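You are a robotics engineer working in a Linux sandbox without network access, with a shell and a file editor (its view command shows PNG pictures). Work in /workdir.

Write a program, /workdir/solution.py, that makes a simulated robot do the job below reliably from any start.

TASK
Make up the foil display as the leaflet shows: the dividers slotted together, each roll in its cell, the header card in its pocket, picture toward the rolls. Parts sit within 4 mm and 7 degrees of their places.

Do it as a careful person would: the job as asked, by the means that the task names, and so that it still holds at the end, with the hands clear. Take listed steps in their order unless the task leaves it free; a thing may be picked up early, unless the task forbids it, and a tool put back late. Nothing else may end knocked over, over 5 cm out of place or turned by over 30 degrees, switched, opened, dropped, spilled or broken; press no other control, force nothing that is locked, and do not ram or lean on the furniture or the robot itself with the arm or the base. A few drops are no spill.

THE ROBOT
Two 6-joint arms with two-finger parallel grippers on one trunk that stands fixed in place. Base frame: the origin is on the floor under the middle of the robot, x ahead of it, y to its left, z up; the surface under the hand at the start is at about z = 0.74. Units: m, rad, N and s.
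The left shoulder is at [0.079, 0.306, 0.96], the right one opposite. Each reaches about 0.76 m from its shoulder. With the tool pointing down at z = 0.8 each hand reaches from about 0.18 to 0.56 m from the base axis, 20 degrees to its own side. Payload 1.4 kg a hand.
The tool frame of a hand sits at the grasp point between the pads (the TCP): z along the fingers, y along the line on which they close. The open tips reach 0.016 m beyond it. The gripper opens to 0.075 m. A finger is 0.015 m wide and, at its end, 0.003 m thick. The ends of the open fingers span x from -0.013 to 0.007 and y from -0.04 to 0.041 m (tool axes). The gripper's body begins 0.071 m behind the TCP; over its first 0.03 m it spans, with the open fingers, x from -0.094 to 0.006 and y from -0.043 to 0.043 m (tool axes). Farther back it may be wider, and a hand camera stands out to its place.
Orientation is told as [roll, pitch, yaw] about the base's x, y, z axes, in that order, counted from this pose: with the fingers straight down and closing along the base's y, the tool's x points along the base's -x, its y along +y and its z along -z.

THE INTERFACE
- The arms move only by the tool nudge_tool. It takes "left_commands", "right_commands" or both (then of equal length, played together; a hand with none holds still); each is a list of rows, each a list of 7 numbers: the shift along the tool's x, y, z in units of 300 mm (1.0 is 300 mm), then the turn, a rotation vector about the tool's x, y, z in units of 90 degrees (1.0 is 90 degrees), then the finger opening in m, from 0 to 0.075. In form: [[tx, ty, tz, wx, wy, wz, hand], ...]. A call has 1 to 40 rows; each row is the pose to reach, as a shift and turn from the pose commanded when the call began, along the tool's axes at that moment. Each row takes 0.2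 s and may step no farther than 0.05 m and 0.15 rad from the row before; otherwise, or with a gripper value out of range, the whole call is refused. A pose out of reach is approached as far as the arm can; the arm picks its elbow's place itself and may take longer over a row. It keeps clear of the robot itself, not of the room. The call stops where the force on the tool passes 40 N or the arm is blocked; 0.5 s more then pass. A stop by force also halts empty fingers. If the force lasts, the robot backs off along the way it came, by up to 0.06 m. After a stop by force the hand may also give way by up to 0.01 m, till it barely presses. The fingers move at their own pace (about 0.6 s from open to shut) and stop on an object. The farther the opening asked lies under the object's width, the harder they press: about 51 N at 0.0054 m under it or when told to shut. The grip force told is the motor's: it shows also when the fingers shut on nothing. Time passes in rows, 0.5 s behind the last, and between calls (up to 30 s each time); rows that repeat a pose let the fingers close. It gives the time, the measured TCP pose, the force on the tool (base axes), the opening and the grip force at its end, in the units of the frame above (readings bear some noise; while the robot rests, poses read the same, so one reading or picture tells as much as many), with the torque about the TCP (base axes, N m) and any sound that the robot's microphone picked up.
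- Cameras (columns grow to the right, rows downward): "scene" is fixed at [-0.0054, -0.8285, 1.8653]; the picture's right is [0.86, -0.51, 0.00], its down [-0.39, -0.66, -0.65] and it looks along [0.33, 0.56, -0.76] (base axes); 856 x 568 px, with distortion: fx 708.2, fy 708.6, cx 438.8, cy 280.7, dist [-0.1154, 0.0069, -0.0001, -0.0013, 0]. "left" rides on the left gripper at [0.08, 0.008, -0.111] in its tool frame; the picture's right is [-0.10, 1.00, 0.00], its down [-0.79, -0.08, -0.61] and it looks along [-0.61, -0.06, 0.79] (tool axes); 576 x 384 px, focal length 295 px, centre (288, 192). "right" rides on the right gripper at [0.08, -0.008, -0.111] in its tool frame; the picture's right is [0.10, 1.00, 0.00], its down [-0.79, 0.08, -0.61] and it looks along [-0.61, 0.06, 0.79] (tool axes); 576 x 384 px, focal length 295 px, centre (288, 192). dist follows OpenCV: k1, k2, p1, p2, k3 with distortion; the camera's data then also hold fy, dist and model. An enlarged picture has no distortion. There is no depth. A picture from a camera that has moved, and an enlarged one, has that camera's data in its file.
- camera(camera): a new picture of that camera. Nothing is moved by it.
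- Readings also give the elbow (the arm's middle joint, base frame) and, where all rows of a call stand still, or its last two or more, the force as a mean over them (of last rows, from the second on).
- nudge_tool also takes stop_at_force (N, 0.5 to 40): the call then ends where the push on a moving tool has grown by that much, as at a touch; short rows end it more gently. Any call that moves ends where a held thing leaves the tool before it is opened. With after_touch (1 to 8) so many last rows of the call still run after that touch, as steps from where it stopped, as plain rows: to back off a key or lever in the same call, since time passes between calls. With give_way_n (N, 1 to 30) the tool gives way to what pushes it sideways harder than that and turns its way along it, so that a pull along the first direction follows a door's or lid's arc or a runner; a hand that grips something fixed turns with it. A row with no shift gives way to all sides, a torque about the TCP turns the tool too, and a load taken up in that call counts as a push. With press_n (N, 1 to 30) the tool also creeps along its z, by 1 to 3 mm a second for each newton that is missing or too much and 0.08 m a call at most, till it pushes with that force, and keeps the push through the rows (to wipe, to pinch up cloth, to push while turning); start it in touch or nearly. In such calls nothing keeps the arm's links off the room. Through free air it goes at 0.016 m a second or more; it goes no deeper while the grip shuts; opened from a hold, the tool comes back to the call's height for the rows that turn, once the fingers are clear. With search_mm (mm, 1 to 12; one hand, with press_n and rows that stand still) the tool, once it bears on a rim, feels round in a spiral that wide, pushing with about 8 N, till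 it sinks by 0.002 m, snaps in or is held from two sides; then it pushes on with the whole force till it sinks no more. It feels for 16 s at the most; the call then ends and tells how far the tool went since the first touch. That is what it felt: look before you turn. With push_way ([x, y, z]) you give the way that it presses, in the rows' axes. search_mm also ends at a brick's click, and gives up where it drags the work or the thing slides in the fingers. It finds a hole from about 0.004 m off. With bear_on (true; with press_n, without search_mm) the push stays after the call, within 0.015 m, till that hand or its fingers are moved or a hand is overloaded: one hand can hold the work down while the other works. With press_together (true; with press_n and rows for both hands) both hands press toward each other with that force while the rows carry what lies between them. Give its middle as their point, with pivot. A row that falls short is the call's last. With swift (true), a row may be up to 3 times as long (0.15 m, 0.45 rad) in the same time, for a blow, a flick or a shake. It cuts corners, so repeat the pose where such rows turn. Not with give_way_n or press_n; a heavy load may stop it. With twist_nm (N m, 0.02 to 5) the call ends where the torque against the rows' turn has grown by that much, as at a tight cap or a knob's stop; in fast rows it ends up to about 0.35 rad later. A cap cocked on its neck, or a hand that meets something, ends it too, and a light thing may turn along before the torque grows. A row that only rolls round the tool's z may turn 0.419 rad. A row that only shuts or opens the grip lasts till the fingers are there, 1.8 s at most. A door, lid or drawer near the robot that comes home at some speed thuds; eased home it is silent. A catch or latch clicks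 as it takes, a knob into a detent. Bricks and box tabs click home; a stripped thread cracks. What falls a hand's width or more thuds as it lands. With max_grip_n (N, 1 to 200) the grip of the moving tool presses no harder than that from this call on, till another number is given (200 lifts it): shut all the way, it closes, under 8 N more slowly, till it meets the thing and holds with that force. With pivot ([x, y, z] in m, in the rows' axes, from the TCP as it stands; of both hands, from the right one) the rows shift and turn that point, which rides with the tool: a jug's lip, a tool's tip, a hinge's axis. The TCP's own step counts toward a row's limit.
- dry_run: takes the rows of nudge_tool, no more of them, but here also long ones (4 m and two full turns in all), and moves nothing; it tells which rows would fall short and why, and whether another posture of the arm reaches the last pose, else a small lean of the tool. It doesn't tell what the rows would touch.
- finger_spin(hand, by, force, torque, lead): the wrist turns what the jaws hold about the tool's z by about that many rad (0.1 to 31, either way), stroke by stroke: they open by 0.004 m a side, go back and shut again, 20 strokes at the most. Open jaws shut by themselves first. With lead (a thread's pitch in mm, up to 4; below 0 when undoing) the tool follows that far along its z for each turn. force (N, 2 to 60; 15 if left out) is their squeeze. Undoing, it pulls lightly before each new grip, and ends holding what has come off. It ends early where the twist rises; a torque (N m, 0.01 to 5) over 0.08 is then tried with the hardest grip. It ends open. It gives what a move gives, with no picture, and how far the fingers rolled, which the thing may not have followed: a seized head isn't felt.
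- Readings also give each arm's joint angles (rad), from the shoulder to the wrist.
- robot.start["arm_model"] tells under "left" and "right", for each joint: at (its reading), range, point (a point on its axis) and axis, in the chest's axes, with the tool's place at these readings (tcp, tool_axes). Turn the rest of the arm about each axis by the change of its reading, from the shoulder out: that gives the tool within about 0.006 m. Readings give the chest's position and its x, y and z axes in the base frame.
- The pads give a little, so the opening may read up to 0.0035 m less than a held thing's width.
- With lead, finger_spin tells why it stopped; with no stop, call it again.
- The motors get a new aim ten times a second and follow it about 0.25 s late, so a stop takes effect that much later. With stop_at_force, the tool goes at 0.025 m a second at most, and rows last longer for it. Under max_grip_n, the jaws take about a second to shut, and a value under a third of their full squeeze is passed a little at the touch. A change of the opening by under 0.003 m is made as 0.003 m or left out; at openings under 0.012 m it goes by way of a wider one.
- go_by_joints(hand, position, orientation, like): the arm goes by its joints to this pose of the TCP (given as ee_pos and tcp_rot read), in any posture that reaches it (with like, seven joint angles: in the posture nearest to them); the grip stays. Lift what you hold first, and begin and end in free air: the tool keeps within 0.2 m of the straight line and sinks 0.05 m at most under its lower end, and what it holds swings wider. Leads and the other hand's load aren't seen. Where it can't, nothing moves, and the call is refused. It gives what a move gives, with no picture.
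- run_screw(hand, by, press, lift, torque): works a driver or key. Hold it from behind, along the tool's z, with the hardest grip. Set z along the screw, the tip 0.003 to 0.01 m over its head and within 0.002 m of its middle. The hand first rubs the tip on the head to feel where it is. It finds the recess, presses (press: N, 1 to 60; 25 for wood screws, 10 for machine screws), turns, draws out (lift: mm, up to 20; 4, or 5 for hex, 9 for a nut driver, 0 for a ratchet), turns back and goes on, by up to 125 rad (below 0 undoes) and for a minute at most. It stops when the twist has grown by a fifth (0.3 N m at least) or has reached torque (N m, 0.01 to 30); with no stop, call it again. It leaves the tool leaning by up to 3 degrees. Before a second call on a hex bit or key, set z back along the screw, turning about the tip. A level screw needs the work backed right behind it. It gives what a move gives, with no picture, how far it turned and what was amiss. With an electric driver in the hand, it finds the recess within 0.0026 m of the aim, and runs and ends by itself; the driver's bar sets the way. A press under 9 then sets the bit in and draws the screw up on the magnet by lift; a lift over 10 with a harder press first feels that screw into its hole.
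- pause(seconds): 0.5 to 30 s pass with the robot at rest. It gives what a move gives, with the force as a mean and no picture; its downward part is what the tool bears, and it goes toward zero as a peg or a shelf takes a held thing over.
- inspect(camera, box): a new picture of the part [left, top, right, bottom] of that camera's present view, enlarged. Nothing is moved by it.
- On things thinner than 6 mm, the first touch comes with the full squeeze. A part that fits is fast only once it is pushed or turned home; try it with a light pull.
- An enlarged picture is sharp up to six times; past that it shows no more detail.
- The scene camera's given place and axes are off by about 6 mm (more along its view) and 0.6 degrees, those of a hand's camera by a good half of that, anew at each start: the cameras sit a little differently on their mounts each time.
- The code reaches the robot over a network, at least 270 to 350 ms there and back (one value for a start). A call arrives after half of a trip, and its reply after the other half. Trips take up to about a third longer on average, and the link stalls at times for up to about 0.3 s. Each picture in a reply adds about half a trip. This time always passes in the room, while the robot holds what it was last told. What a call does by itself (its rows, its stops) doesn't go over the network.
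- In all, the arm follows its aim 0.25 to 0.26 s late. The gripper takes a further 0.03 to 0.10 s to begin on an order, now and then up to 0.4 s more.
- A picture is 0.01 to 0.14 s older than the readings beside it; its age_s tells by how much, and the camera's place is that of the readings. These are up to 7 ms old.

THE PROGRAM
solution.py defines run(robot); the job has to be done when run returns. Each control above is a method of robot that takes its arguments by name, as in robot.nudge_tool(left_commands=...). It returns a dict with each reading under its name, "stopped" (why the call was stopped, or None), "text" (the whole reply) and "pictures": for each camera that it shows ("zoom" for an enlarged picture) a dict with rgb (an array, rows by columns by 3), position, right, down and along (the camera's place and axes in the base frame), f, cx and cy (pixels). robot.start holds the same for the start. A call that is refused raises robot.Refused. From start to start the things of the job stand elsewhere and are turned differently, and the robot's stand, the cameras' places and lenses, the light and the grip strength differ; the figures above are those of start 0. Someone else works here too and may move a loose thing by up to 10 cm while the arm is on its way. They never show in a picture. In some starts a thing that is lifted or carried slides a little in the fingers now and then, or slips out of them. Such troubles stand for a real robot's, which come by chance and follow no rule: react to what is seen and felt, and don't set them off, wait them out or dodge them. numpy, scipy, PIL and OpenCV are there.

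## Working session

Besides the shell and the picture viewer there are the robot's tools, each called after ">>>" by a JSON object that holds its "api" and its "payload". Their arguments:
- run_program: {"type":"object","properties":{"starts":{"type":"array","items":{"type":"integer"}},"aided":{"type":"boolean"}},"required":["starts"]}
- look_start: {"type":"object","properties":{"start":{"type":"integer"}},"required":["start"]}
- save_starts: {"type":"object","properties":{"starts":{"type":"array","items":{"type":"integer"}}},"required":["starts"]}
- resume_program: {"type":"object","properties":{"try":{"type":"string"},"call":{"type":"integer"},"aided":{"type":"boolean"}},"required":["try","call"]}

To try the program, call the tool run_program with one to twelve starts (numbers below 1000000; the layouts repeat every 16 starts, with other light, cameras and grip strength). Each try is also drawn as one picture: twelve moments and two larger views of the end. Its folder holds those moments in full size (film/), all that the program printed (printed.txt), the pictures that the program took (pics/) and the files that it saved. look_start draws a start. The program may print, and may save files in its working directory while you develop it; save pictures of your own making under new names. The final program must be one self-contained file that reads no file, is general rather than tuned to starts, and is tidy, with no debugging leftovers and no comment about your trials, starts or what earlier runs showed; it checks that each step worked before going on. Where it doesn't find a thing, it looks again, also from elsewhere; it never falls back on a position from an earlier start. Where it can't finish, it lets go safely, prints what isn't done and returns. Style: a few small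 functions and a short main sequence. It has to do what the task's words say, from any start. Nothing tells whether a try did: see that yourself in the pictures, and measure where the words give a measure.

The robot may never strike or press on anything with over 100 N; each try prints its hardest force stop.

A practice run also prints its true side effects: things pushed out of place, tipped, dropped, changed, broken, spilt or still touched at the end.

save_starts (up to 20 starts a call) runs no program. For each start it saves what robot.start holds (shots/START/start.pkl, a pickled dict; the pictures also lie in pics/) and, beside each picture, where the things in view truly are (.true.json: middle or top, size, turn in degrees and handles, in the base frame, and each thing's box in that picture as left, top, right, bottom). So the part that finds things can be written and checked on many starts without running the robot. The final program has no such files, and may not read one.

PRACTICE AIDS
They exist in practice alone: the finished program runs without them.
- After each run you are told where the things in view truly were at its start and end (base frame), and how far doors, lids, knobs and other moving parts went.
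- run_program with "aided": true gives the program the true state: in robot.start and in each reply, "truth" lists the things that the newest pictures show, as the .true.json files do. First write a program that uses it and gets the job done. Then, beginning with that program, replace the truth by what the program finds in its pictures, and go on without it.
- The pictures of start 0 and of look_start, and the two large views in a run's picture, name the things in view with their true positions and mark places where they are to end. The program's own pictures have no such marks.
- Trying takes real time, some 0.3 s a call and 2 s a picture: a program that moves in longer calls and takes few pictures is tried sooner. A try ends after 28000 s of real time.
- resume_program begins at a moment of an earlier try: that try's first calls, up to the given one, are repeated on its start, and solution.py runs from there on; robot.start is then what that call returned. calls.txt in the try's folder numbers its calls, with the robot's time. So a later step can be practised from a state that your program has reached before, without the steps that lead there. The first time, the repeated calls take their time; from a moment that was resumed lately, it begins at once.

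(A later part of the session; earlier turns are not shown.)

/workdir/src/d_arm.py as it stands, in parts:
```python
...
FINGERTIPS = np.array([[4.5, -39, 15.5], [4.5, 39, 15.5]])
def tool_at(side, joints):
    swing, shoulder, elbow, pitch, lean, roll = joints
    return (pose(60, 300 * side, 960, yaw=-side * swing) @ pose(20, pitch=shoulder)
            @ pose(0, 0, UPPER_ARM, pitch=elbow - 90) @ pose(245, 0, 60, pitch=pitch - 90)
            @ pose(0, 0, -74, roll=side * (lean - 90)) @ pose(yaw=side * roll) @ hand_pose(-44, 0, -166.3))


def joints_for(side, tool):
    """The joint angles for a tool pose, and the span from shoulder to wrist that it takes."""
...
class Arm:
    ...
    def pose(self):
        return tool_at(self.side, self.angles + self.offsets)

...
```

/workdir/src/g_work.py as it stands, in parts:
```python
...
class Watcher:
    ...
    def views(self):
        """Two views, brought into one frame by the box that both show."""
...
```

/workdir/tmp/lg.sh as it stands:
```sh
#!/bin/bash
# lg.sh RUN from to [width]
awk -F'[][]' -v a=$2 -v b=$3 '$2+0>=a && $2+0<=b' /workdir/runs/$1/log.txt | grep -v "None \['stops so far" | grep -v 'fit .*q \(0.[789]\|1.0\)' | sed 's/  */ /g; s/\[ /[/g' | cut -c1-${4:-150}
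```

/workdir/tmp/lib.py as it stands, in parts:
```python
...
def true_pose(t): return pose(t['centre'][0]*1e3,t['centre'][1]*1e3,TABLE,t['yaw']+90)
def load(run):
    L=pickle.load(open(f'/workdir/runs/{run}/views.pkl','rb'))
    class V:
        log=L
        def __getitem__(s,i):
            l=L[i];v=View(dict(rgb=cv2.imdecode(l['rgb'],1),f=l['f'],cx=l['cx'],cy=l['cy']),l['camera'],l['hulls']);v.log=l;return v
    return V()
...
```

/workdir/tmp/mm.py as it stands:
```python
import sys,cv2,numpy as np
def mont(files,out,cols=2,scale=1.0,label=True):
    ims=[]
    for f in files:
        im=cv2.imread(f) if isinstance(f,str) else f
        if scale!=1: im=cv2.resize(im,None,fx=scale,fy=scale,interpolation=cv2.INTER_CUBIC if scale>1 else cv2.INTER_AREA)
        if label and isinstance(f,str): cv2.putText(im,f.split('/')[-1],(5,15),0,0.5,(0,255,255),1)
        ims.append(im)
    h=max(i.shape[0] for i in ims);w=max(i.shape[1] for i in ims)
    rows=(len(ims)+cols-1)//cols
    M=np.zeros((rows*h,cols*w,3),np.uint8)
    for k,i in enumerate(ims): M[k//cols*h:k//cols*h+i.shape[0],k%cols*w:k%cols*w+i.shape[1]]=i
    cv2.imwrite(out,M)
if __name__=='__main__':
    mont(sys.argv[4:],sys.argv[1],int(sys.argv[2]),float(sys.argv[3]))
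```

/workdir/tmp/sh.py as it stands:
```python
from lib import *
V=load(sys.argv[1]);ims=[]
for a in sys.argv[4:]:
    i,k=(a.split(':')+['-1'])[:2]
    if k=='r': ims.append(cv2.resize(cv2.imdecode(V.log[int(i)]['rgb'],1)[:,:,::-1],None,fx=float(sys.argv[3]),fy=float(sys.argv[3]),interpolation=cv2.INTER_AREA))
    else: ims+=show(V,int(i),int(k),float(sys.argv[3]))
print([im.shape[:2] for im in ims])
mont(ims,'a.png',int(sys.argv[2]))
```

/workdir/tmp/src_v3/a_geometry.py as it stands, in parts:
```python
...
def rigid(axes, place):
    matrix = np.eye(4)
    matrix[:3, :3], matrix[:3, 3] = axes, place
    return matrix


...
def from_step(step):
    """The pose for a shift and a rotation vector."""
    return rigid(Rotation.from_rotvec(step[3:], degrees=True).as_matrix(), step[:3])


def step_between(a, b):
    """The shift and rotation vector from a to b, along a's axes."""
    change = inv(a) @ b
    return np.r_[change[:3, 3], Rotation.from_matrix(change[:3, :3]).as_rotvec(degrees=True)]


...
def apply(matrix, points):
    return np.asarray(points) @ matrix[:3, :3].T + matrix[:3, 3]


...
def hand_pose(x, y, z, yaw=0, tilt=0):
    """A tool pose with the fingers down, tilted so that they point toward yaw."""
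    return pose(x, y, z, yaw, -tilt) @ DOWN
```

View /workdir/tmp/a.png

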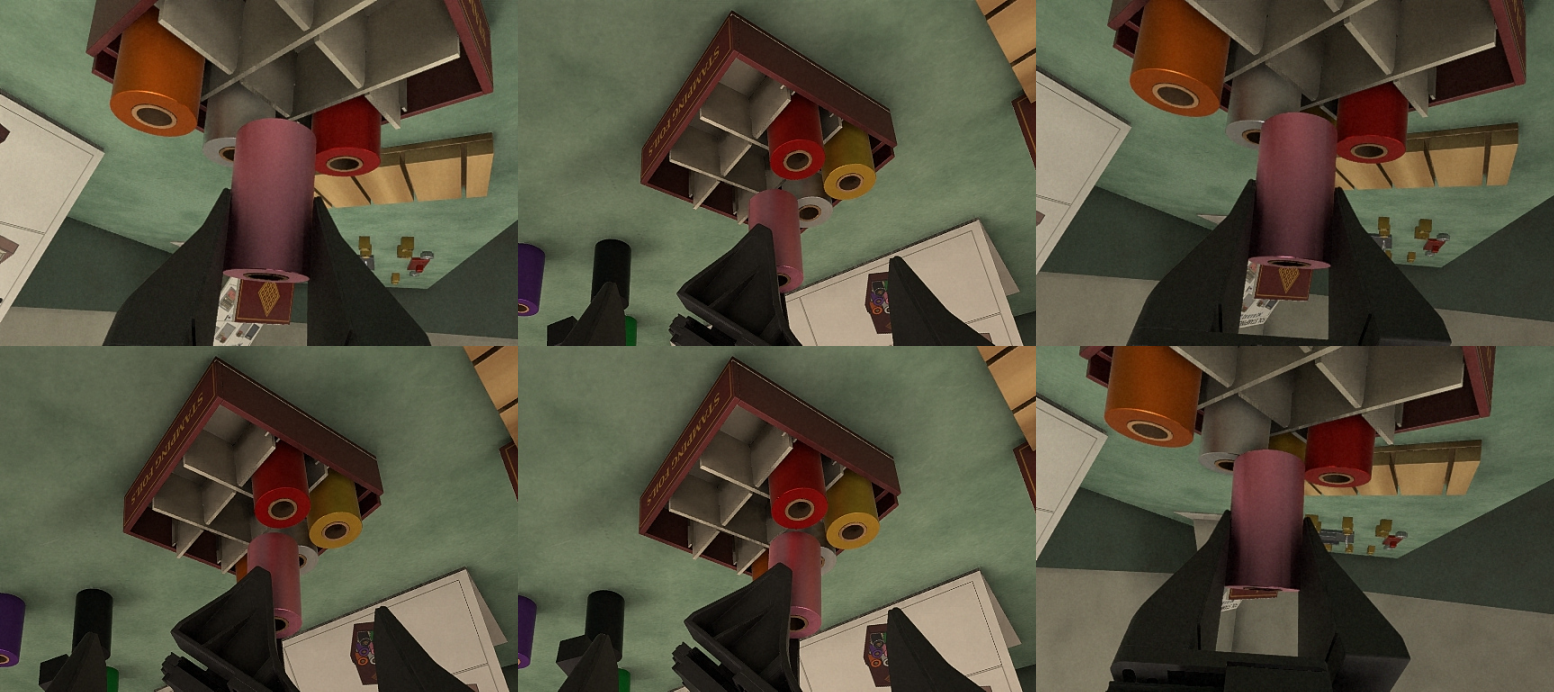

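```bash
cd /workdir/tmp && cat > c9.py <<'E'
from lib import *
import os
def calib_data(run):
    S,M,F=pickle.load(open(f'/workdir/runs/{run}/calib.pkl','rb'));L=pickle.load(open(f'/workdir/runs/{run}/views.pkl','rb'));T={}
    for l in L[:16]: T.update({t['name']:t for t in l['truth']})
    return S,M,F,true_pose(T['display box'])
if __name__=='__main__':
  D={}
  for run in sorted(os.listdir('/workdir/runs')):
    if run[:3]>='030' and os.path.exists(f'/workdir/runs/{run}/calib.pkl'):
        k=run.split('start')[1]
        try: D[k]=calib_data(run)
        except Exception as e: pass
  pickle.dump(D,open('calibs.pkl','wb'))
  for k,(S,M,F,box) in D.items():
    row=[]
    for name,side in(('left',1),('right',-1)):
        def res(v):
            off=v[:6]*[2,2,2,4,3,3];m=M[name]@from_step(v[6:]*[3,3,5,.35,.35,.35]);s=apply(inv(m),FINGERTIPS)
            r=[v,(s/s[:,2:]-F[name]).ravel()/.002]+[step_between(box,tool_at(side,q+off)@m@w)/[1,1,1,.3,.3,.3] for n,q,w in S if n==name]
            return np.concatenate(r)
        o=least_squares(res,np.zeros(12));off=o.x[:6]*[2,2,2,4,3,3];q=[q for n,q,w in S if n==name][0]
        row.append('%s c%.0f tcp%s'%(off.round(1),2*o.cost,(tool_at(side,q+off)-tool_at(side,q))[:3,3].round()))
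    print(k,*row)
E
python3 c9.py | sed 's/  */ /g; s/\[ /[/g'
```

```text
8 [1.8 0.3 0.4 5.8 2.1 20.8] c2327 tcp[-30. 1. -8.] [0.7 -0.5 0.9 2.1 -3.2 -13.9] c1548 tcp[-11. -5. -4.]
16 [-0.4 0.2 0. 1.4 1. -1. ] c42 tcp[0. 8. -3.] [-0.6 -0. 0.5 1.7 0.2 -3.2] c108 tcp[-4. -10. -4.]
17 [-0.8 0.7 -0.4 2.9 1.2 -0.3] c74 tcp[-2. 14. -5.] [-0.3 -0.3 0.2 -0.3 -0.5 0.1] c67 tcp[0. -0. 1.]
18 [-0.3 0.8 -0.6 2.7 1.7 -3.4] c102 tcp[-1. 12. -4.] [0.1 -0.7 0.9 -1.6 -0.7 -0.3] c125 tcp[1. 3. 0.]
19 [0.1 0.2 -0. 2. 2.5 -0.4] c80 tcp[-3. 10. -3.] [0.3 -0.3 0.4 -0.6 0.3 -0.9] c67 tcp[0. 1. 0.]
20 [0.1 -0.5 0.7 -0.8 0.3 -0.7] c62 tcp[1. 1. -0.] [-1.6 0.6 -0.3 2.2 -2.3 0.4] c34 tcp[-4. -8. -4.]
21 [-0.1 -0.4 0.5 -0.2 -0.3 -0.5] c51 tcp[-1. 1. 0.] [-1. 0.1 0.4 1. -0.8 -1.5] c38 tcp[-1. -8. -4.]
23 [-1.1 0.3 0.4 1.8 -0.1 -2. ] c60 tcp[-3. 11. -6.] [0.8 -0.2 0.2 -1.3 1. 2.3] c153 tcp[1. 6. 2.]
24 [-1.4 0.6 -0. 2.9 1.2 1.7] c127 tcp[-2. 16. -6.] [-1.2 0.1 0. 0.9 -2.2 0.1] c65 tcp[-3. -2. -1.]
25 [-0.3 -0. 0.4 0.8 0.7 -2.3] c31 tcp[-0. 7. -3.] [0.5 -0.2 0.2 -0.2 1.1 -1.3] c48 tcp[1. -1. 0.]
26 [-0.4 0.4 0.1 1.7 1.7 2.8] c35 tcp[-2. 9. -5.] [-0.6 -0.1 0.1 0.6 -0.7 0.2] c24 tcp[-2. -3. -1.]
27 [1.3 -0.6 0.5 -1.2 2.6 1.4] c104 tcp[2. -2. 2.] [-1.4 0.9 -0.1 2.6 -0.4 -1.5] c71 tcp[-1. -14. -8.]
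28 [0.3 -0.4 0.4 -1.6 -1. -2.5] c162 tcp[2. -5. 2.] [0.2 0.1 0. 1.1 1.7 -2.1] c42 tcp[-1. -7. -2.]
30 [-0.6 0.9 -0.8 3.4 0.3 -3.6] c101 tcp[-5. 13. -6.] [1.7 -2.9 4.1 -5.8 0.4 -0.9] c660 tcp[-0. 11. 4.]
```

```bash
cd /workdir/tmp && python3 - <<'E' | sed 's/  */ /g; s/\[ /[/g'
from c9 import *
np.set_printoptions(precision=1)
for run in('038_start30','038_start27'):
    S,M,F,box=calib_data(run);V=load(run)
    print([[ (t['centre'][:2],t['yaw']) for t in V.log[i]['truth'] if 'box' in t['name']] for i in (0,7,15)])
    for n,q,w in S:
        side=1 if n=='left' else -1
        if n=='right': print(n,q.round(),step_between(box,tool_at(side,q)@M[n]@w),'dist %.0f'%norm(w[:3,3]))
E
awk -F'[][]' '$2+0<=20' ../runs/038_start30/log.txt | sed 's/  */ /g' | cut -c1-120; python3 sh.py 038_start30 3 0.9 0 1 2 4 6 7
```

```text
[[([0.578, 0.012], -117.0)], [([0.578, 0.012], -117.0)], [([0.578, 0.012], -117.0)]]
right [30. 16. 91. 49. 90. 2.] [2.7 -20.8 -28.1 -4. 3.3 -1.3] dist 439
right [51. 50. 46. 73. 122. 62.] [20.4 -30.4 -9. -4.5 1.4 -1.5] dist 399
right [47. 46. 51. 70. 118. 55.] [13.2 -25.9 -11.3 -4.3 1.7 -0.9] dist 387
right [31. 4. 116. 26. 91. 3.] [5.2 -16.6 -34. -4. 3.4 -1.3] dist 435
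right [31. 41. 58. 61. 91. 3.] [2.7 -20.5 -18.8 -4. 3.2 -1.3] dist 367
right [1. 50. 45. 81. 51. -73.] [-15.2 -7. -2.7 -2.2 5.1 -1.9] dist 436
right [16. 41. 56. 68. 68. -44.] [-5.3 -15.5 -14.6 -3.1 4.3 -1.9] dist 393
[[([0.51, 0.069], -102.0)], [([0.51, 0.069], -102.0)], [([0.51, 0.069], -102.0)]]
right [41. 23. 72. 61. 90. 1.] [7. 27.1 10.8 3.4 -2.2 -0.1] dist 435
right [54. 49. 42. 72. 110. 56.] [1.9 27.2 7.7 4. -1.7 -0.2] dist 372
right [53. 44. 53. 64. 110. 52.] [0.9 27.8 10.1 4.2 -1.8 0. ] dist 360
right [43. -8. 128. 17. 92. 4.] [4.7 27.6 22. 3.6 -2.3 -0.2] dist 437
right [42. 45. 48. 65. 91. 2.] [2. 26.1 7.2 3.4 -1.9 0.2] dist 353
right [27. 48. 43. 73. 69. -60.] [5.8 21.7 4.2 2.5 -2.6 0.4] dist 372
right [28. 33. 66. 60. 72. -44.] [7.5 21.7 7.7 2.8 -2.7 0. ] dist 392
[3] search box 0 0.78 [552. -30.] -29
[3] fit box [0] q 0.90 moved [ 10.4 14.9 -28.7 -4.3 2.3 0.6] 0.0s
[3] fit box [0] q 0.45 moved [ 13.4 -2.7 -18.6 1.9 5. 0.2] 0.5s
[5] fit box [1] q 0.96 moved [-4.5 13.7 1.4 0.3 0.8 0.2] 0.1s
[7] fit box [2] q 0.97 moved [ 3.2 -6.6 7.5 0.2 -0.2 -0.1] 0.2s
[9] fit box [3] q 0.96 moved [-4.8 3.1 1. 0.2 0. 0.5] 0.1s
[11] fit box [4] q 0.94 moved [ 0.3 1.6 -0.8 0. -0.1 -0.1] 0.2s
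[13] fit box [5] q 0.95 moved [-0.1 -2. -1.6 0.2 -0. 0. ] 0.2s
[15] fit box [6] q 0.92 moved [ -0.1 -10.4 3.2 0.6 -0.5 -0.8] 0.2s
[17] fit box [7] q 0.97 moved [ 3.9 -0.4 0.1 0.3 -0.1 -0.5] 0.1s
[20] search box 8 0.80 [612. -14.] -24
[20] fit box [8] q 0.85 moved [-15.3 0.7 10.5 -1.7 -4.2 -0.4] 0.1s
[20] fit box [8] q 0.46 moved [ 1.4 9.7 -0.7 -6. 0.9 0.2] 0.4s
[(346, 518), (346, 518), (346, 518), (346, 518), (346, 518), (346, 518)]
```

View /workdir/tmp/a.png

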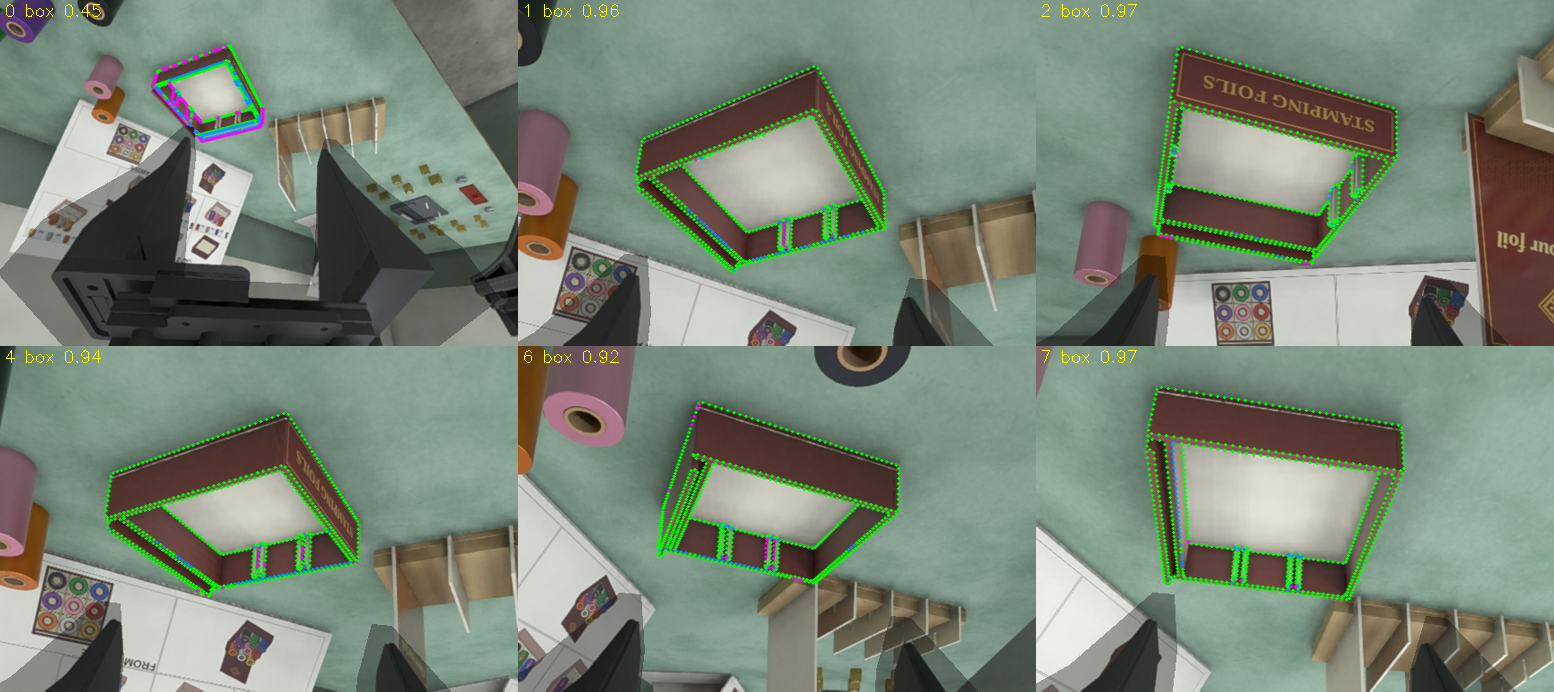

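```bash
cd /workdir/tmp && cat > c10.py <<'E'
from lib import *
D=pickle.load(open('calibs.pkl','rb'));D.pop('8')
np.set_printoptions(precision=1)
def model(mode,side,q,v):
    off=v[:6]*[2,2,2,4,3,3];e=v[12:]
    T=tool_at(side,q+off)
    if mode=='tcp': T=T@from_step(np.r_[0,0,0,e*3])
    if mode=='tcpw': T=rigid(Rotation.from_rotvec(e*3,degrees=True).as_matrix()@T[:3,:3],T[:3,3])
    if mode=='shift': T=pose(*e*10)@T
    if mode=='tshift': T=T@pose(*e*10)
    if mode=='gain': T=tool_at(side,q+off+np.r_[0,e*.03*(q[1:4]-[30,70,55]),0,0])
    if mode=='gain2': T=tool_at(side,q+off+np.r_[e[0]*.03*(q[0]-30),0,0,0,e[1]*.03*(q[4]-90),e[2]*.03*q[5]])
    if mode=='btilt': T=pose(60,300*side,960)@from_step(np.r_[0,0,0,e*1.5])@pose(-60,-300*side,-960)@T
    return T
for mode in sys.argv[1:]:
    C=[];X=[]
    for k,(S,M,F,box) in D.items():
        for name,side in(('left',1),('right',-1)):
            def res(v):
                m=M[name]@from_step(v[6:12]*[3,3,5,.35,.35,.35]);s=apply(inv(m),FINGERTIPS)
                return np.concatenate([v,(s/s[:,2:]-F[name]).ravel()/.002]+[step_between(box,model(mode,side,q,v)@m@w)/[1,1,1,.3,.3,.3] for n,q,w in S if n==name])
            o=least_squares(res,np.zeros(15),ftol=1e-3);C.append(2*o.cost);X.append(o.x)
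    print(mode,'median %.0f mean %.0f'%(np.median(C),np.mean(C)),'30R %.0f'%C[-1],X[-1][:6]*[2,2,2,4,3,3],X[-1][12:],'extra mean',np.mean(X,0)[12:],'sd',np.std(X,0)[12:],flush=True)
E
python3 c10.py none tcp tcpw shift tshift gain gain2 btilt | sed 's/  */ /g; s/\[ /[/g'; grep -h "chest" ../runs/038_start30/*.txt | head -3; python3 - <<'E'
import pickle,glob
for f in sorted(glob.glob('/workdir/shots/*/start.pkl'))[:3]:
    s=pickle.load(open(f,'rb'));print(f,[k for k in s if 'chest' in k],s.get('chest position'),s['arm_model']['right'].keys() if isinstance(s['arm_model']['right'],dict) else '')
E
```

```text
none median 67 mean 97 30R 660 [1.7 -2.9 4.1 -5.8 0.4 -0.9] [0. 0. 0.] extra mean [0. 0. 0.] sd [0. 0. 0.]
tcp median 65 mean 94 30R 647 [1.6 -3. 4.1 -5.8 0.4 0.3] [0.2 0.4 -0.4] extra mean [0. 0.1 -0.1] sd [0.1 0.1 0.4]
tcpw median 40 mean 67 30R 599 [1.7 -1.1 1.1 -2.6 0.2 -0.9] [0.5 -1. -0.1] extra mean [0.1 0. -0. ] sd [0.4 0.6 0.1]
shift median 29 mean 32 30R 114 [1.1 0.7 2.8 -9. 0.3 -1.4] [-2.7 -1.1 2. ] extra mean [-0.2 -0.1 0.5] sd [0.9 0.3 0.4]
tshift median 46 mean 60 30R 291 [1.6 -1.3 0.8 -3.7 0.4 -1. ] [1.6 0.1 -0.9] extra mean [0.1 0. -0.4] sd [0.4 0.1 0.2]
gain median 37 mean 50 30R 310 [1.7 -5.8 8.2 -8.1 0.4 -0.8] [0.9 -0.8 -1. ] extra mean [0.2 0.2 -0. ] sd [0.2 0.6 0.8]
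gain2 median 53 mean 70 30R 355 [1.5 -3.4 4. -3.8 0.2 -1. ] [0.3 -2.2 0.7] extra mean [0.6 0.1 0.1] sd [0.2 1. 0.2]
btilt median 58 mean 79 30R 512 [1. -8.4 3.1 -4.2 0.1 -0.8] [-2.2 3.1 0.4] extra mean [-0.4 0. -0. ] sd [0.9 1.1 0.2]
/workdir/shots/0/start.pkl ['chest position', 'chest axes'] [0.0001, -0.0, 0.9599] dict_keys(['at', 'range', 'point', 'axis', 'slides', 'tcp', 'tool_axes'])
/workdir/shots/1/start.pkl ['chest position', 'chest axes'] [0.0001, 0.0001, 0.9602] dict_keys(['at', 'range', 'point', 'axis', 'slides', 'tcp', 'tool_axes'])
/workdir/shots/10/start.pkl ['chest position', 'chest axes'] [-0.0, 0.0001, 0.9601] dict_keys(['at', 'range', 'point', 'axis', 'slides', 'tcp', 'tool_axes'])
```

```bash
cd /workdir/tmp && cat > c11.py <<'E'
from lib import *
D=pickle.load(open('calibs.pkl','rb'));D.pop('8')
np.set_printoptions(precision=1)
for k,(S,M,F,box) in D.items():
    for name,side in(('left',1),('right',-1)):
        def res(v):
            m=M[name]@from_step(v[6:12]*[3,3,5,.35,.35,.35]);s=apply(inv(m),FINGERTIPS)
            return np.concatenate([v,(s/s[:,2:]-F[name]).ravel()/.002]+[step_between(box,pose(*v[12:]*20)@tool_at(side,q+v[:6]*[2,2,2,5,3,3])@m@w)/[1,1,1,.3,.3,.3] for n,q,w in S if n==name])
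        o=least_squares(res,np.zeros(15),ftol=1e-4);off=o.x[:6]*[2,2,2,5,3,3]
        q0=joints_for(side,hand_pose(310,300*side,970))[0];d=(tool_at(side,q0+off)-tool_at(side,q0))[:3,3]
        print(k,name[0],'c%.0f'%(2*o.cost),off,'shift',o.x[12:]*20,'disp0',d)
E
python3 c11.py | sed 's/  */ /g; s/\[ /[/g'
```

```text
16 l c31 [-0.4 0.3 1.1 0.6 0.9 -1. ] shift [1.7 -1.7 5.3] disp0 [-7.2 5.1 -4.4]
16 r c40 [-0.1 -0.2 1.6 1.4 0.2 -2.8] shift [8.4 1. 3.8] disp0 [-13.2 -3.4 -3.7]
17 l c21 [-0.9 0.1 0.2 3.4 1.1 -0.5] shift [5.6 -5.8 -0.9] disp0 [-15.1 7.6 1.9]
17 r c20 [-0. 0.3 1.1 -2.2 -0.5 0.3] shift [-5.6 -5.8 8.9] disp0 [4.4 1.7 -6.9]
18 l c19 [-0. 0.1 0.4 3. 1.7 -3.1] shift [9. -4.2 0.2] disp0 [-14.3 7.4 1. ]
18 r c27 [-0.5 0.1 1. -3.2 -0.7 -0.9] shift [-11.9 -1.5 6. ] disp0 [8.7 -0.9 -6.6]
19 l c27 [-0.1 -0. 1.2 1.6 2.5 -0.5] shift [5.1 -4.9 4.5] disp0 [-12.1 7.9 -2.7]
19 r c19 [-0.2 0.4 0.4 -1.8 0.2 -1.4] shift [-8.8 -1.4 4.5] disp0 [5.6 -2.6 -4.2]
20 l c27 [-0.5 -0. 0.8 -1.9 0.3 -1.2] shift [-8. -0.5 4. ] disp0 [4. 3.8 -4.3]
20 r c25 [-1.6 0.6 0.3 1.9 -2.3 0.4] shift [2.3 1.3 2.6] disp0 [-9. 0.3 -1.6]
21 l c23 [-0.9 0. 1. -1.5 -0.4 -1.2] shift [-8.1 -3.5 5.3] disp0 [1.8 4. -4.7]
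21 r c32 [-0.7 0.1 1.2 0.4 -0.8 -1.3] shift [2.5 -0.6 4.2] disp0 [-7.1 -1.9 -4.5]
23 l c33 [-0.3 0.2 1.4 1.3 -0.1 -1.2] shift [7.3 3.3 3.8] disp0 [-11.7 1.7 -4.5]
23 r c32 [-1. 0.6 1.1 -3.7 0.9 0.7] shift [-17.8 4.2 9.7] disp0 [10.3 -6.3 -9. ]
24 l c32 [-0.3 0.2 1.4 2.7 1.2 2.7] shift [13. 1. 3.7] disp0 [-17.2 2.6 -3. ]
24 r c52 [-1.3 0.4 1.4 -0.9 -2.2 -0. ] shift [-3.2 -1.3 8. ] disp0 [-2.2 0.7 -6.9]
25 l c26 [-0.5 0. 1.2 0.1 0.6 -2.5] shift [-0. -2. 4.1] disp0 [-6. 5.7 -4.3]
25 r c36 [-0.2 -0. 1.2 -1.5 1.1 -2.1] shift [-5.7 3. 5.9] disp0 [1.1 -5.8 -5.3]
26 l c21 [0.1 0.3 0.9 1.3 1.8 3.2] shift [5.3 1.1 3.2] disp0 [-9.4 2.3 -3.1]
26 r c17 [-0.9 0.1 1.5 -0.8 -0.7 -0. ] shift [-1.6 2. 7.8] disp0 [-3.1 -1.9 -6.5]
27 l c18 [-0. -0.2 1.1 -3. 2.5 0.1] shift [-13.3 -5.3 6.3] disp0 [7.6 7.3 -5.4]
27 r c42 [-0.8 0.9 1.2 1.7 -0.4 -0.9] shift [6.7 -1.6 6.7] disp0 [-12.4 -2.9 -6.2]
28 l c28 [-0.8 0.1 0.8 -3.5 -1.1 -3.5] shift [-14.7 -0.3 5.5] disp0 [10.8 3.1 -5.8]
28 r c31 [-0.5 0.2 0.9 0.5 1.6 -2.8] shift [-1.8 5.9 4.1] disp0 [-5.9 -8.9 -3.2]
30 l c30 [-0. 0.2 0.2 3.8 0.3 -3. ] shift [10.9 0. -0.5] disp0 [-16.4 3.2 2. ]
30 r c102 [1.1 0.8 3.1 -9.3 0.3 -1.4] shift [-27.7 -10.8 22.1] disp0 [25.3 3.3 -20.6]
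```

```bash
cd /workdir/tmp && cat > c12.py <<'E'
from lib import *
D=pickle.load(open('calibs.pkl','rb'));D.pop('8')
np.set_printoptions(precision=1)
OFF=np.array([1,1,1.2,4,3,3])
def base(side,off,ref,bias):
    q0=joints_for(side,hand_pose(ref[0],ref[1]*side,ref[2]))[0]
    return (tool_at(side,q0)-tool_at(side,q0+off))[:3,3]+np.multiply(bias,[1,side,1])
def total(ref,bias,sd=3,verbose=False):
    C=[];R=[]
    for k,(S,M,F,box) in D.items():
        for name,side in(('left',1),('right',-1)):
            def res(v):
                m=M[name]@from_step(v[6:12]*[3,3,5,.35,.35,.35]);s=apply(inv(m),FINGERTIPS);off=v[:6]*OFF
                B=pose(*base(side,off,ref,bias)+v[12:]*sd)
                return np.concatenate([v,(s/s[:,2:]-F[name]).ravel()/.002]+[step_between(box,B@tool_at(side,q+off)@m@w)/[1,1,1,.3,.3,.3] for n,q,w in S if n==name])
            o=least_squares(res,np.zeros(15),ftol=1e-3);C.append(2*o.cost);R.append(np.r_[o.x[:6]*OFF,o.x[12:]*sd*[1,side,1],o.x[6:12]*[3,3,5,.35,.35,.35]])
    print(ref,bias,'median %.0f mean %.1f max %.0f'%(np.median(C),np.mean(C),max(C)),'mean',np.mean(R,0),'sd',np.std(R,0),flush=True)
if __name__=='__main__':
  for ref in((310,300,970),(400,300,970),(310,300,850),(400,200,850),(310,200,970)): total(ref,(-4,1,0))
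E
time python3 c12.py | sed 's/  */ /g; s/\[ /[/g'
```

```text
(310, 300, 970) (-4, 1, 0) median 29 mean 32.8 max 109 mean [-0.4 0.2 0.9 -0.2 0.3 -0.9 -0.7 1.7 0.6 0.3 2.2 0.9 0.3 -0.1 -0. ] sd [0.4 0.2 0.5 2.8 1.2 1.6 1.1 1.4 0.7 1.6 2.2 4.1 0.1 0.2 0.2]
(400, 300, 970) (-4, 1, 0) median 29 mean 32.9 max 108 mean [-0.4 0.2 0.9 -0.2 0.3 -0.8 -0.3 2.3 0.3 0.3 2.2 0.9 0.3 -0.1 -0. ] sd [0.4 0.2 0.5 2.8 1.2 1.6 1.1 1. 0.7 1.6 2.2 4.1 0.1 0.2 0.2]
(310, 300, 850) (-4, 1, 0) median 29 mean 33.6 max 113 mean [-0.3 0.2 0.7 0. 0.3 -0.8 -2. 1.9 1. 0.3 2.2 0.8 0.3 -0.1 -0. ] sd [0.4 0.2 0.4 2.7 1.2 1.6 1. 1.4 0.7 1.6 2.2 4.1 0.1 0.2 0.2]
(400, 200, 850) (-4, 1, 0) median 30 mean 34.4 max 109 mean [-0.3 0.2 0.8 -0.1 0.3 -0.8 -1. 3.4 0.4 0.4 2.2 0.8 0.3 -0.1 -0. ] sd [0.5 0.2 0.4 2.8 1.2 1.6 1.1 2.4 0.7 1.6 2.2 4.1 0.1 0.2 0.2]
(310, 200, 970) (-4, 1, 0) median 30 mean 34.0 max 106 mean [-0.5 0.2 0.9 -0.2 0.3 -0.9 0.1 2.5 0.4 0.4 2.2 0.9 0.3 -0.1 -0. ] sd [0.5 0.2 0.5 2.8 1.2 1.6 0.9 3. 0.7 1.6 2.2 4.1 0.1 0.2 0.2]
real	0m13.312s
user	0m13.459s
sys	0m0.048s
```

```bash
cd /workdir/tmp && cat > c13.py <<'E'
from c12 import *
def blind(OFF,bias,sd,cancel=True,ref=(340,300,970)):
    E=[];C=[];W=[]
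    for k,(S,M,F,box) in D.items():
        def res(x):
            b=box@pose(*x[:2]*50,0,x[2]*10);r=[x[3:]]
            for (name,side),v in zip((('left',1),('right',-1)),x[3:].reshape(2,-1)):
                m=M[name]@from_step(v[6:12]*[3,3,5,.35,.35,.35]);s=apply(inv(m),FINGERTIPS);off=v[:6]*OFF
                B=pose(*cancel*base(side,off,ref,bias)+v[12:]*sd)
                r+=[(s/s[:,2:]-F[name]).ravel()/.002]+[step_between(b,B@tool_at(side,q+off)@m@w)/[1,1,1,.3,.3,.3] for n,q,w in S if n==name]
            return np.concatenate(r)
        o=least_squares(res,np.zeros(33),ftol=1e-3);b=box@pose(*o.x[:2]*50,0,o.x[2]*10);E.append(np.r_[(b-box)[:2,3],o.x[2]*10]);C.append(2*o.cost);W.append(np.abs(o.fun[30:]).max())
    print(OFF,bias,sd,cancel,'mean',np.mean(E,0),'sd',np.std(E,0),'max',np.abs(E).max(0),'cost %.0f max %.0f worst %.1f'%(np.median(C),max(C),max(W)),flush=True)
blind(np.array([2,2,2,4,3,3]),(0,0,0),0,False)
for OFF in ([1,1,1.2,4,3,3],[.6,.6,1,4,3,3]):
  for bias,sd in (((0,0,0),0),((0,0,0),3),((-4.5,3,0),0),((-4.5,3,0),2)): blind(np.array(OFF),bias,sd)
E
time python3 c13.py | sed 's/  */ /g; s/\[ /[/g'
```

```text
[2 2 2 4 3 3] (0, 0, 0) 0 False mean [0.9 5.2 0.5] sd [3.8 13.2 1.5] max [7.8 35.6 3.3] cost 69 max 188 worst 3.6
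[1. 1. 1.2 4. 3. 3. ] (0, 0, 0) 0 True mean [7.8 -0.4 -0.1] sd [1.1 0.9 0.4] max [9.3 1.8 0.8] cost 86 max 170 worst 3.3
[1. 1. 1.2 4. 3. 3. ] (0, 0, 0) 3 True mean [5. -0.3 -0. ] sd [0.5 0.8 0.3] max [5.7 1.7 0.7] cost 63 max 140 worst 3.3
[1. 1. 1.2 4. 3. 3. ] (-4.5, 3, 0) 0 True mean [0.3 -0.4 -0.1] sd [1.1 0.9 0.3] max [1.7 1.7 0.8] cost 62 max 143 worst 3.3
[1. 1. 1.2 4. 3. 3. ] (-4.5, 3, 0) 2 True mean [0.2 -0.3 -0. ] sd [0.6 0.8 0.3] max [1. 1.6 0.8] cost 61 max 137 worst 3.3
[0.6 0.6 1. 4. 3. 3. ] (0, 0, 0) 0 True mean [6.9 -0.4 -0.1] sd [1.2 0.9 0.4] max [8.9 1.7 0.8] cost 92 max 174 worst 3.3
[0.6 0.6 1. 4. 3. 3. ] (0, 0, 0) 3 True mean [4.5 -0.2 0. ] sd [0.6 0.8 0.3] max [5.2 1.9 0.7] cost 65 max 144 worst 3.3
[0.6 0.6 1. 4. 3. 3. ] (-4.5, 3, 0) 0 True mean [-0. -0.4 -0.1] sd [1.1 0.9 0.3] max [1.9 1.7 0.8] cost 64 max 146 worst 3.4
[0.6 0.6 1. 4. 3. 3. ] (-4.5, 3, 0) 2 True mean [-0.2 -0.3 -0. ] sd [0.6 0.8 0.3] max [1.1 1.7 0.7] cost 63 max 141 worst 3.4
real	0m53.255s
user	0m53.343s
sys	0m0.071s
```

```bash
cd /workdir && awk -F'[][]' '$2+0>=46 && $2+0<=222' runs/038_start28/log.txt | grep -E "grasped|TROUBLE|fit (rest|box)|search|mv " | sed 's/  */ /g; s/\[ /[/g' | cut -c1-100 | head -48; cd tmp; cat > tb.py <<'E'
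from lib import *
L=pickle.load(open(f'/workdir/runs/{sys.argv[1]}/views.pkl','rb'));old={}
for l in L:
    for t in l['truth']:
        if any(k in t['name'] for k in sys.argv[2:]):
            p=np.array(t['centre'])*1e3;k=t['name']
            if k not in old or norm(p-old[k])>8: print(l['call'],k,p.round(),t['yaw'],t['tilt']);old[k]=p
E
python3 tb.py 038_start28 box rest;  python3 tb.py 038_start27 box; ./lg.sh 038_start27 374 404 110
```

```text
[49] fit rest [21] q 0.79 moved [-1.4 -2.9 -0.1 0.3 -0.3 -0.1] 0.2s
[52] grasped divider 1 w 2.1 [-2.3 0.2 1.1 0.2 -0.3 0.4]
[54] mv l 2 to [344.4 277. 777.6] miss [13.2 1.2 0.4] dj [0.3 -0. 0. -2.9 0.6 -1.2] span 270 F [2.5 
[59] fit rest [22] q 0.91 moved [9.3 1.1 -1.8 1. 0.1 -0.9] 0.3s
[62] fit rest [23] q 0.85 moved [-2. -2.4 -1. 0.2 0.4 -0.7] 0.2s
[65] grasped divider 1 w 2.1 [0.2 0.2 0.9 -0.1 -0.1 0.3]
[72] fit rest [24] q 0.81 moved [8.7 0.3 -2. 0.9 -0.1 -0.3] 0.2s
[75] fit rest [25] q 0.68 moved [0.4 -7.8 -4.7 -0.1 0.1 -0.7] 1.8s
[78] grasped divider 1 w 2.1 [-0.8 0.2 0.7 0.1 -0.1 0.2]
[80] mv l 2 to [343.2 284.2 775. ] miss [12.1 -1.8 0.4] dj [0.2 0. -0. -2.7 -0. -0.4] span 268 F [2.
[85] fit rest [26] q 0.70 moved [9.9 0.4 -2.2 0.7 0.4 -0.5] 2.1s
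[88] fit rest [27] q 0.66 moved [0.9 -8.6 -6.6 -1.2 0.2 -0.4] 1.7s
[91] grasped divider 1 w 2.1 [-1.1 -0.5 -0. 0.4 -0.2 0.1]
[93] mv l 3 to [340.7 288.2 772.9] miss [13.3 -3.2 1.6] dj [0.1 -0.2 -0.1 -2.8 -0.7 -0.1] span 269 F
[98] fit rest [28] q 0.75 moved [9.6 1.1 -2.2 0.9 -0.1 -0.3] 0.4s
[101] fit rest [29] q 0.80 moved [-2.9 -2.8 -0.6 0. 0.6 -0.8] 0.2s
[104] grasped divider 1 w 1.8 [-0.5 0.9 0.7 -0. -0.1 0.3]
[111] fit rest [30] q 0.77 moved [9.8 -0.3 -1.8 0.9 -0.4 -0.1] 0.3s
[111] TROUBLE the box and the rest cannot be brought within reach
[119] search box 31 0.88 [480. -10.] 0
[119] fit box [31] q 0.95 moved [1.6 2.1 -2.6 0.3 -0.2 -1.3] 0.2s
[119] fit box [31] q 0.95 moved [1.6 2.1 -2.6 0.3 -0.2 -1.3] 0.2s
[122] search rest 32 0.89 [444. 300.] 11
[122] fit rest [32] q 0.79 moved [2.1 0.3 -2.6 0.7 -0.1 -0.4] 2.2s
[122] fit rest [32] q 0.18 moved [-19.4 1.3 -10.5 -1.5 2.1 0.2] 2.6s
[125] fit rest [33] q 0.74 moved [-1.2 -5.8 1.4 0.3 0.1 -0.2] 1.7s
[128] grasped divider 1 w 2.1 [-0.3 1. 0.9 -0. -0.2 0.3]
[135] fit rest [34] q 0.76 moved [9.2 -0.6 -2. 0.9 -0.1 -0.1] 0.2s
[138] fit rest [35] q 0.65 moved [-3.1 -3. -0.1 0.7 0.7 -0.4] 1.7s
[141] grasped divider 1 w 1.8 [-0.8 0.7 0.7 0.2 -0.1 0.3]
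[148] fit rest [36] q 0.77 moved [9.6 -0.5 -2.1 0.8 -0.1 -0.2] 0.2s
[151] fit rest [37] q 0.79 moved [-2.4 -2.7 -1.7 0.1 0.3 -0.4] 0.2s
[154] grasped divider 1 w 2.1 [-0.5 0.3 0.8 -0.1 -0.1 0.2]
[161] fit rest [38] q 0.74 moved [8.4 0.9 -1.7 0.9 -0.1 -0.1] 2.0s
[164] fit rest [39] q 0.64 moved [-2.9 -1.8 -0.2 0.4 0.7 -0.5] 1.5s
[167] grasped divider 1 w 1.8 [-0.6 0.6 0.3 -0.4 -0.3 0.1]
[174] fit rest [40] q 0.62 moved [7.7 -0.8 -2.2 0.8 0. -0.2] 1.8s
[177] fit box [41] q 0.09 moved [6.5 1.7 2.2 0.4 0.4 -0.2] 1.2s
[177] TROUBLE the box is not where it was
[185] search box 42 0.87 [524. 62.] -3
[185] fit box [42] q 0.93 moved [2.2 1.6 -3.9 0.4 -0.4 0.8] 0.2s
[185] fit box [42] q 0.55 moved [5.7 2.8 -2.8 -0.4 -0.5 0.8] 1.3s
[188] search rest 43 0.88 [440. 300.] 8
[188] fit rest [43] q 0.65 moved [1.5 -0.5 -4.6 0.6 -0.1 2. ] 2.0s
[188] fit rest [43] q 0.23 moved [-17.9 2.6 9. 2.2 1.9 2.2] 2.1s
[191] fit rest [44] q 0.57 moved [-1.8 -6.4 1.4 0.5 -0.8 -0.2] 1.6s
[194] grasped divider 1 w 2.1 [-1.2 1. 0.7 -0.1 -0.2 -0.1]
[201] fit rest [45] q 0.63 moved [8.1 0.2 -2. 0.8 0.5 0.1] 1.9s
3 display box [474.   5. 762.] -90.0 0
3 slotted rest [526. 325. 749.] -76.0 0
59 slotted rest [438. 303. 749.] -77.0 0
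177 display box [516.  77. 762.] -91.0 0
201 slotted rest [429. 303. 749.] -79.0 0
214 display box [459.  85. 762.] -65.0 0
520 display box [455.  93. 762.] -66.0 0
784 slotted rest [513. 315. 749.] -78.0 0
795 display box [470.  62. 762.] -78.0 0
804 display box [514.  77. 762.] -90.0 0
3 display box [510.  69. 762.] -102.0 0
78 display box [450.  77. 762.] -72.0 0
379 display box [436.  64. 762.] -85.0 0
393 display box [408.  44. 762.] -95.0 0
400 display box [396.  25. 762.] -95.0 0
680 display box [403.  67. 762.] -101.0 0
693 display box [500.  52. 762.] -102.0 0
[374] fit purple roll [160, 161] q 0.39 moved [-1.5 -0.6 -0.8 0.3 -1.2 0. ] 0.4s
[374] lead purple roll 43 [8.9 -2. -4.7 -1.3 -10.6 0.7] grip [12.5 0.6 5.7 0.4 -12.9 0.1] F 16.3
[377] fit purple roll [162, 163] q 0.52 moved [-1. 0. 1. 0.1 -1. -0. ] 0.3s
[377] lead purple roll 43 [0.8 5.6 -3.9 -1.1 -7.7 1.3] grip [16.3 -0. 7.8 -0. -19.4 0. ] F 11.0
[378] mv r 24 to [462.3 16.5 828.8] miss [-25.4 -23.8 -2.1] dj [0.1 -5.8 10.3 -5.9 0.4 -0.6] span 554 F [2.3 2
[379] fit box [164] q 0.12 moved [1.6 -1.6 0.2 0. 0.2 0.4] 0.8s
[379] TROUBLE the box is not where it was
[385] search box 165 0.74 [436. 58.] 0
[390] fit box [166] q 0.67 moved [8.4 -0.7 2.2 0.1 0.1 0. ] 1.3s
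[391] fit purple roll [166, 167] q 0.32 moved [1.9 0.4 -0.5 0. -0.2 -0. ] 0.4s
[391] lead purple roll 58 [7.6 3.5 6.9 -0.3 -16.2 0.9] grip [24.6 0.7 13.4 0.5 -33.7 0.2] F 13.3
[392] TEXT None ['right hand out of reach, approached as far as the arm can: row 26 (row 26: joint 4 at its en
[392] mv r 32 to [430.7 11.8 827.4] miss [-37.3 -31.1 -8.4] dj [0.1 -10.8 19.6 -14. -0.5 -0.7] span 577 F [3.2
[393] fit box [168] q 0.28 moved [2.4 0. 0.9 -0. 0.1 0.1] 0.4s
[393] TROUBLE the box is not where it was
[394] mv r 17 to [270. -320. 990.] miss [-4.9 -1.5 27. ] dj [2.5 2.3 -7.9 8.3 4.6 2.4] span 323 F [0.1 0.2 -1.
[400] search box 169 0.75 [400. 18.] -5
[400] fit box [169] q 0.46 moved [-0.6 3.3 -9.3 -0.1 1.9 -2.3] 1.6s
[404] mv r 35 to [388.7 -27.8 842.4] miss [12. 16.6 7.2] dj [0.4 -11.7 18.9 -15.6 -0.4 -0.7] span 518 F [-7.8 
```

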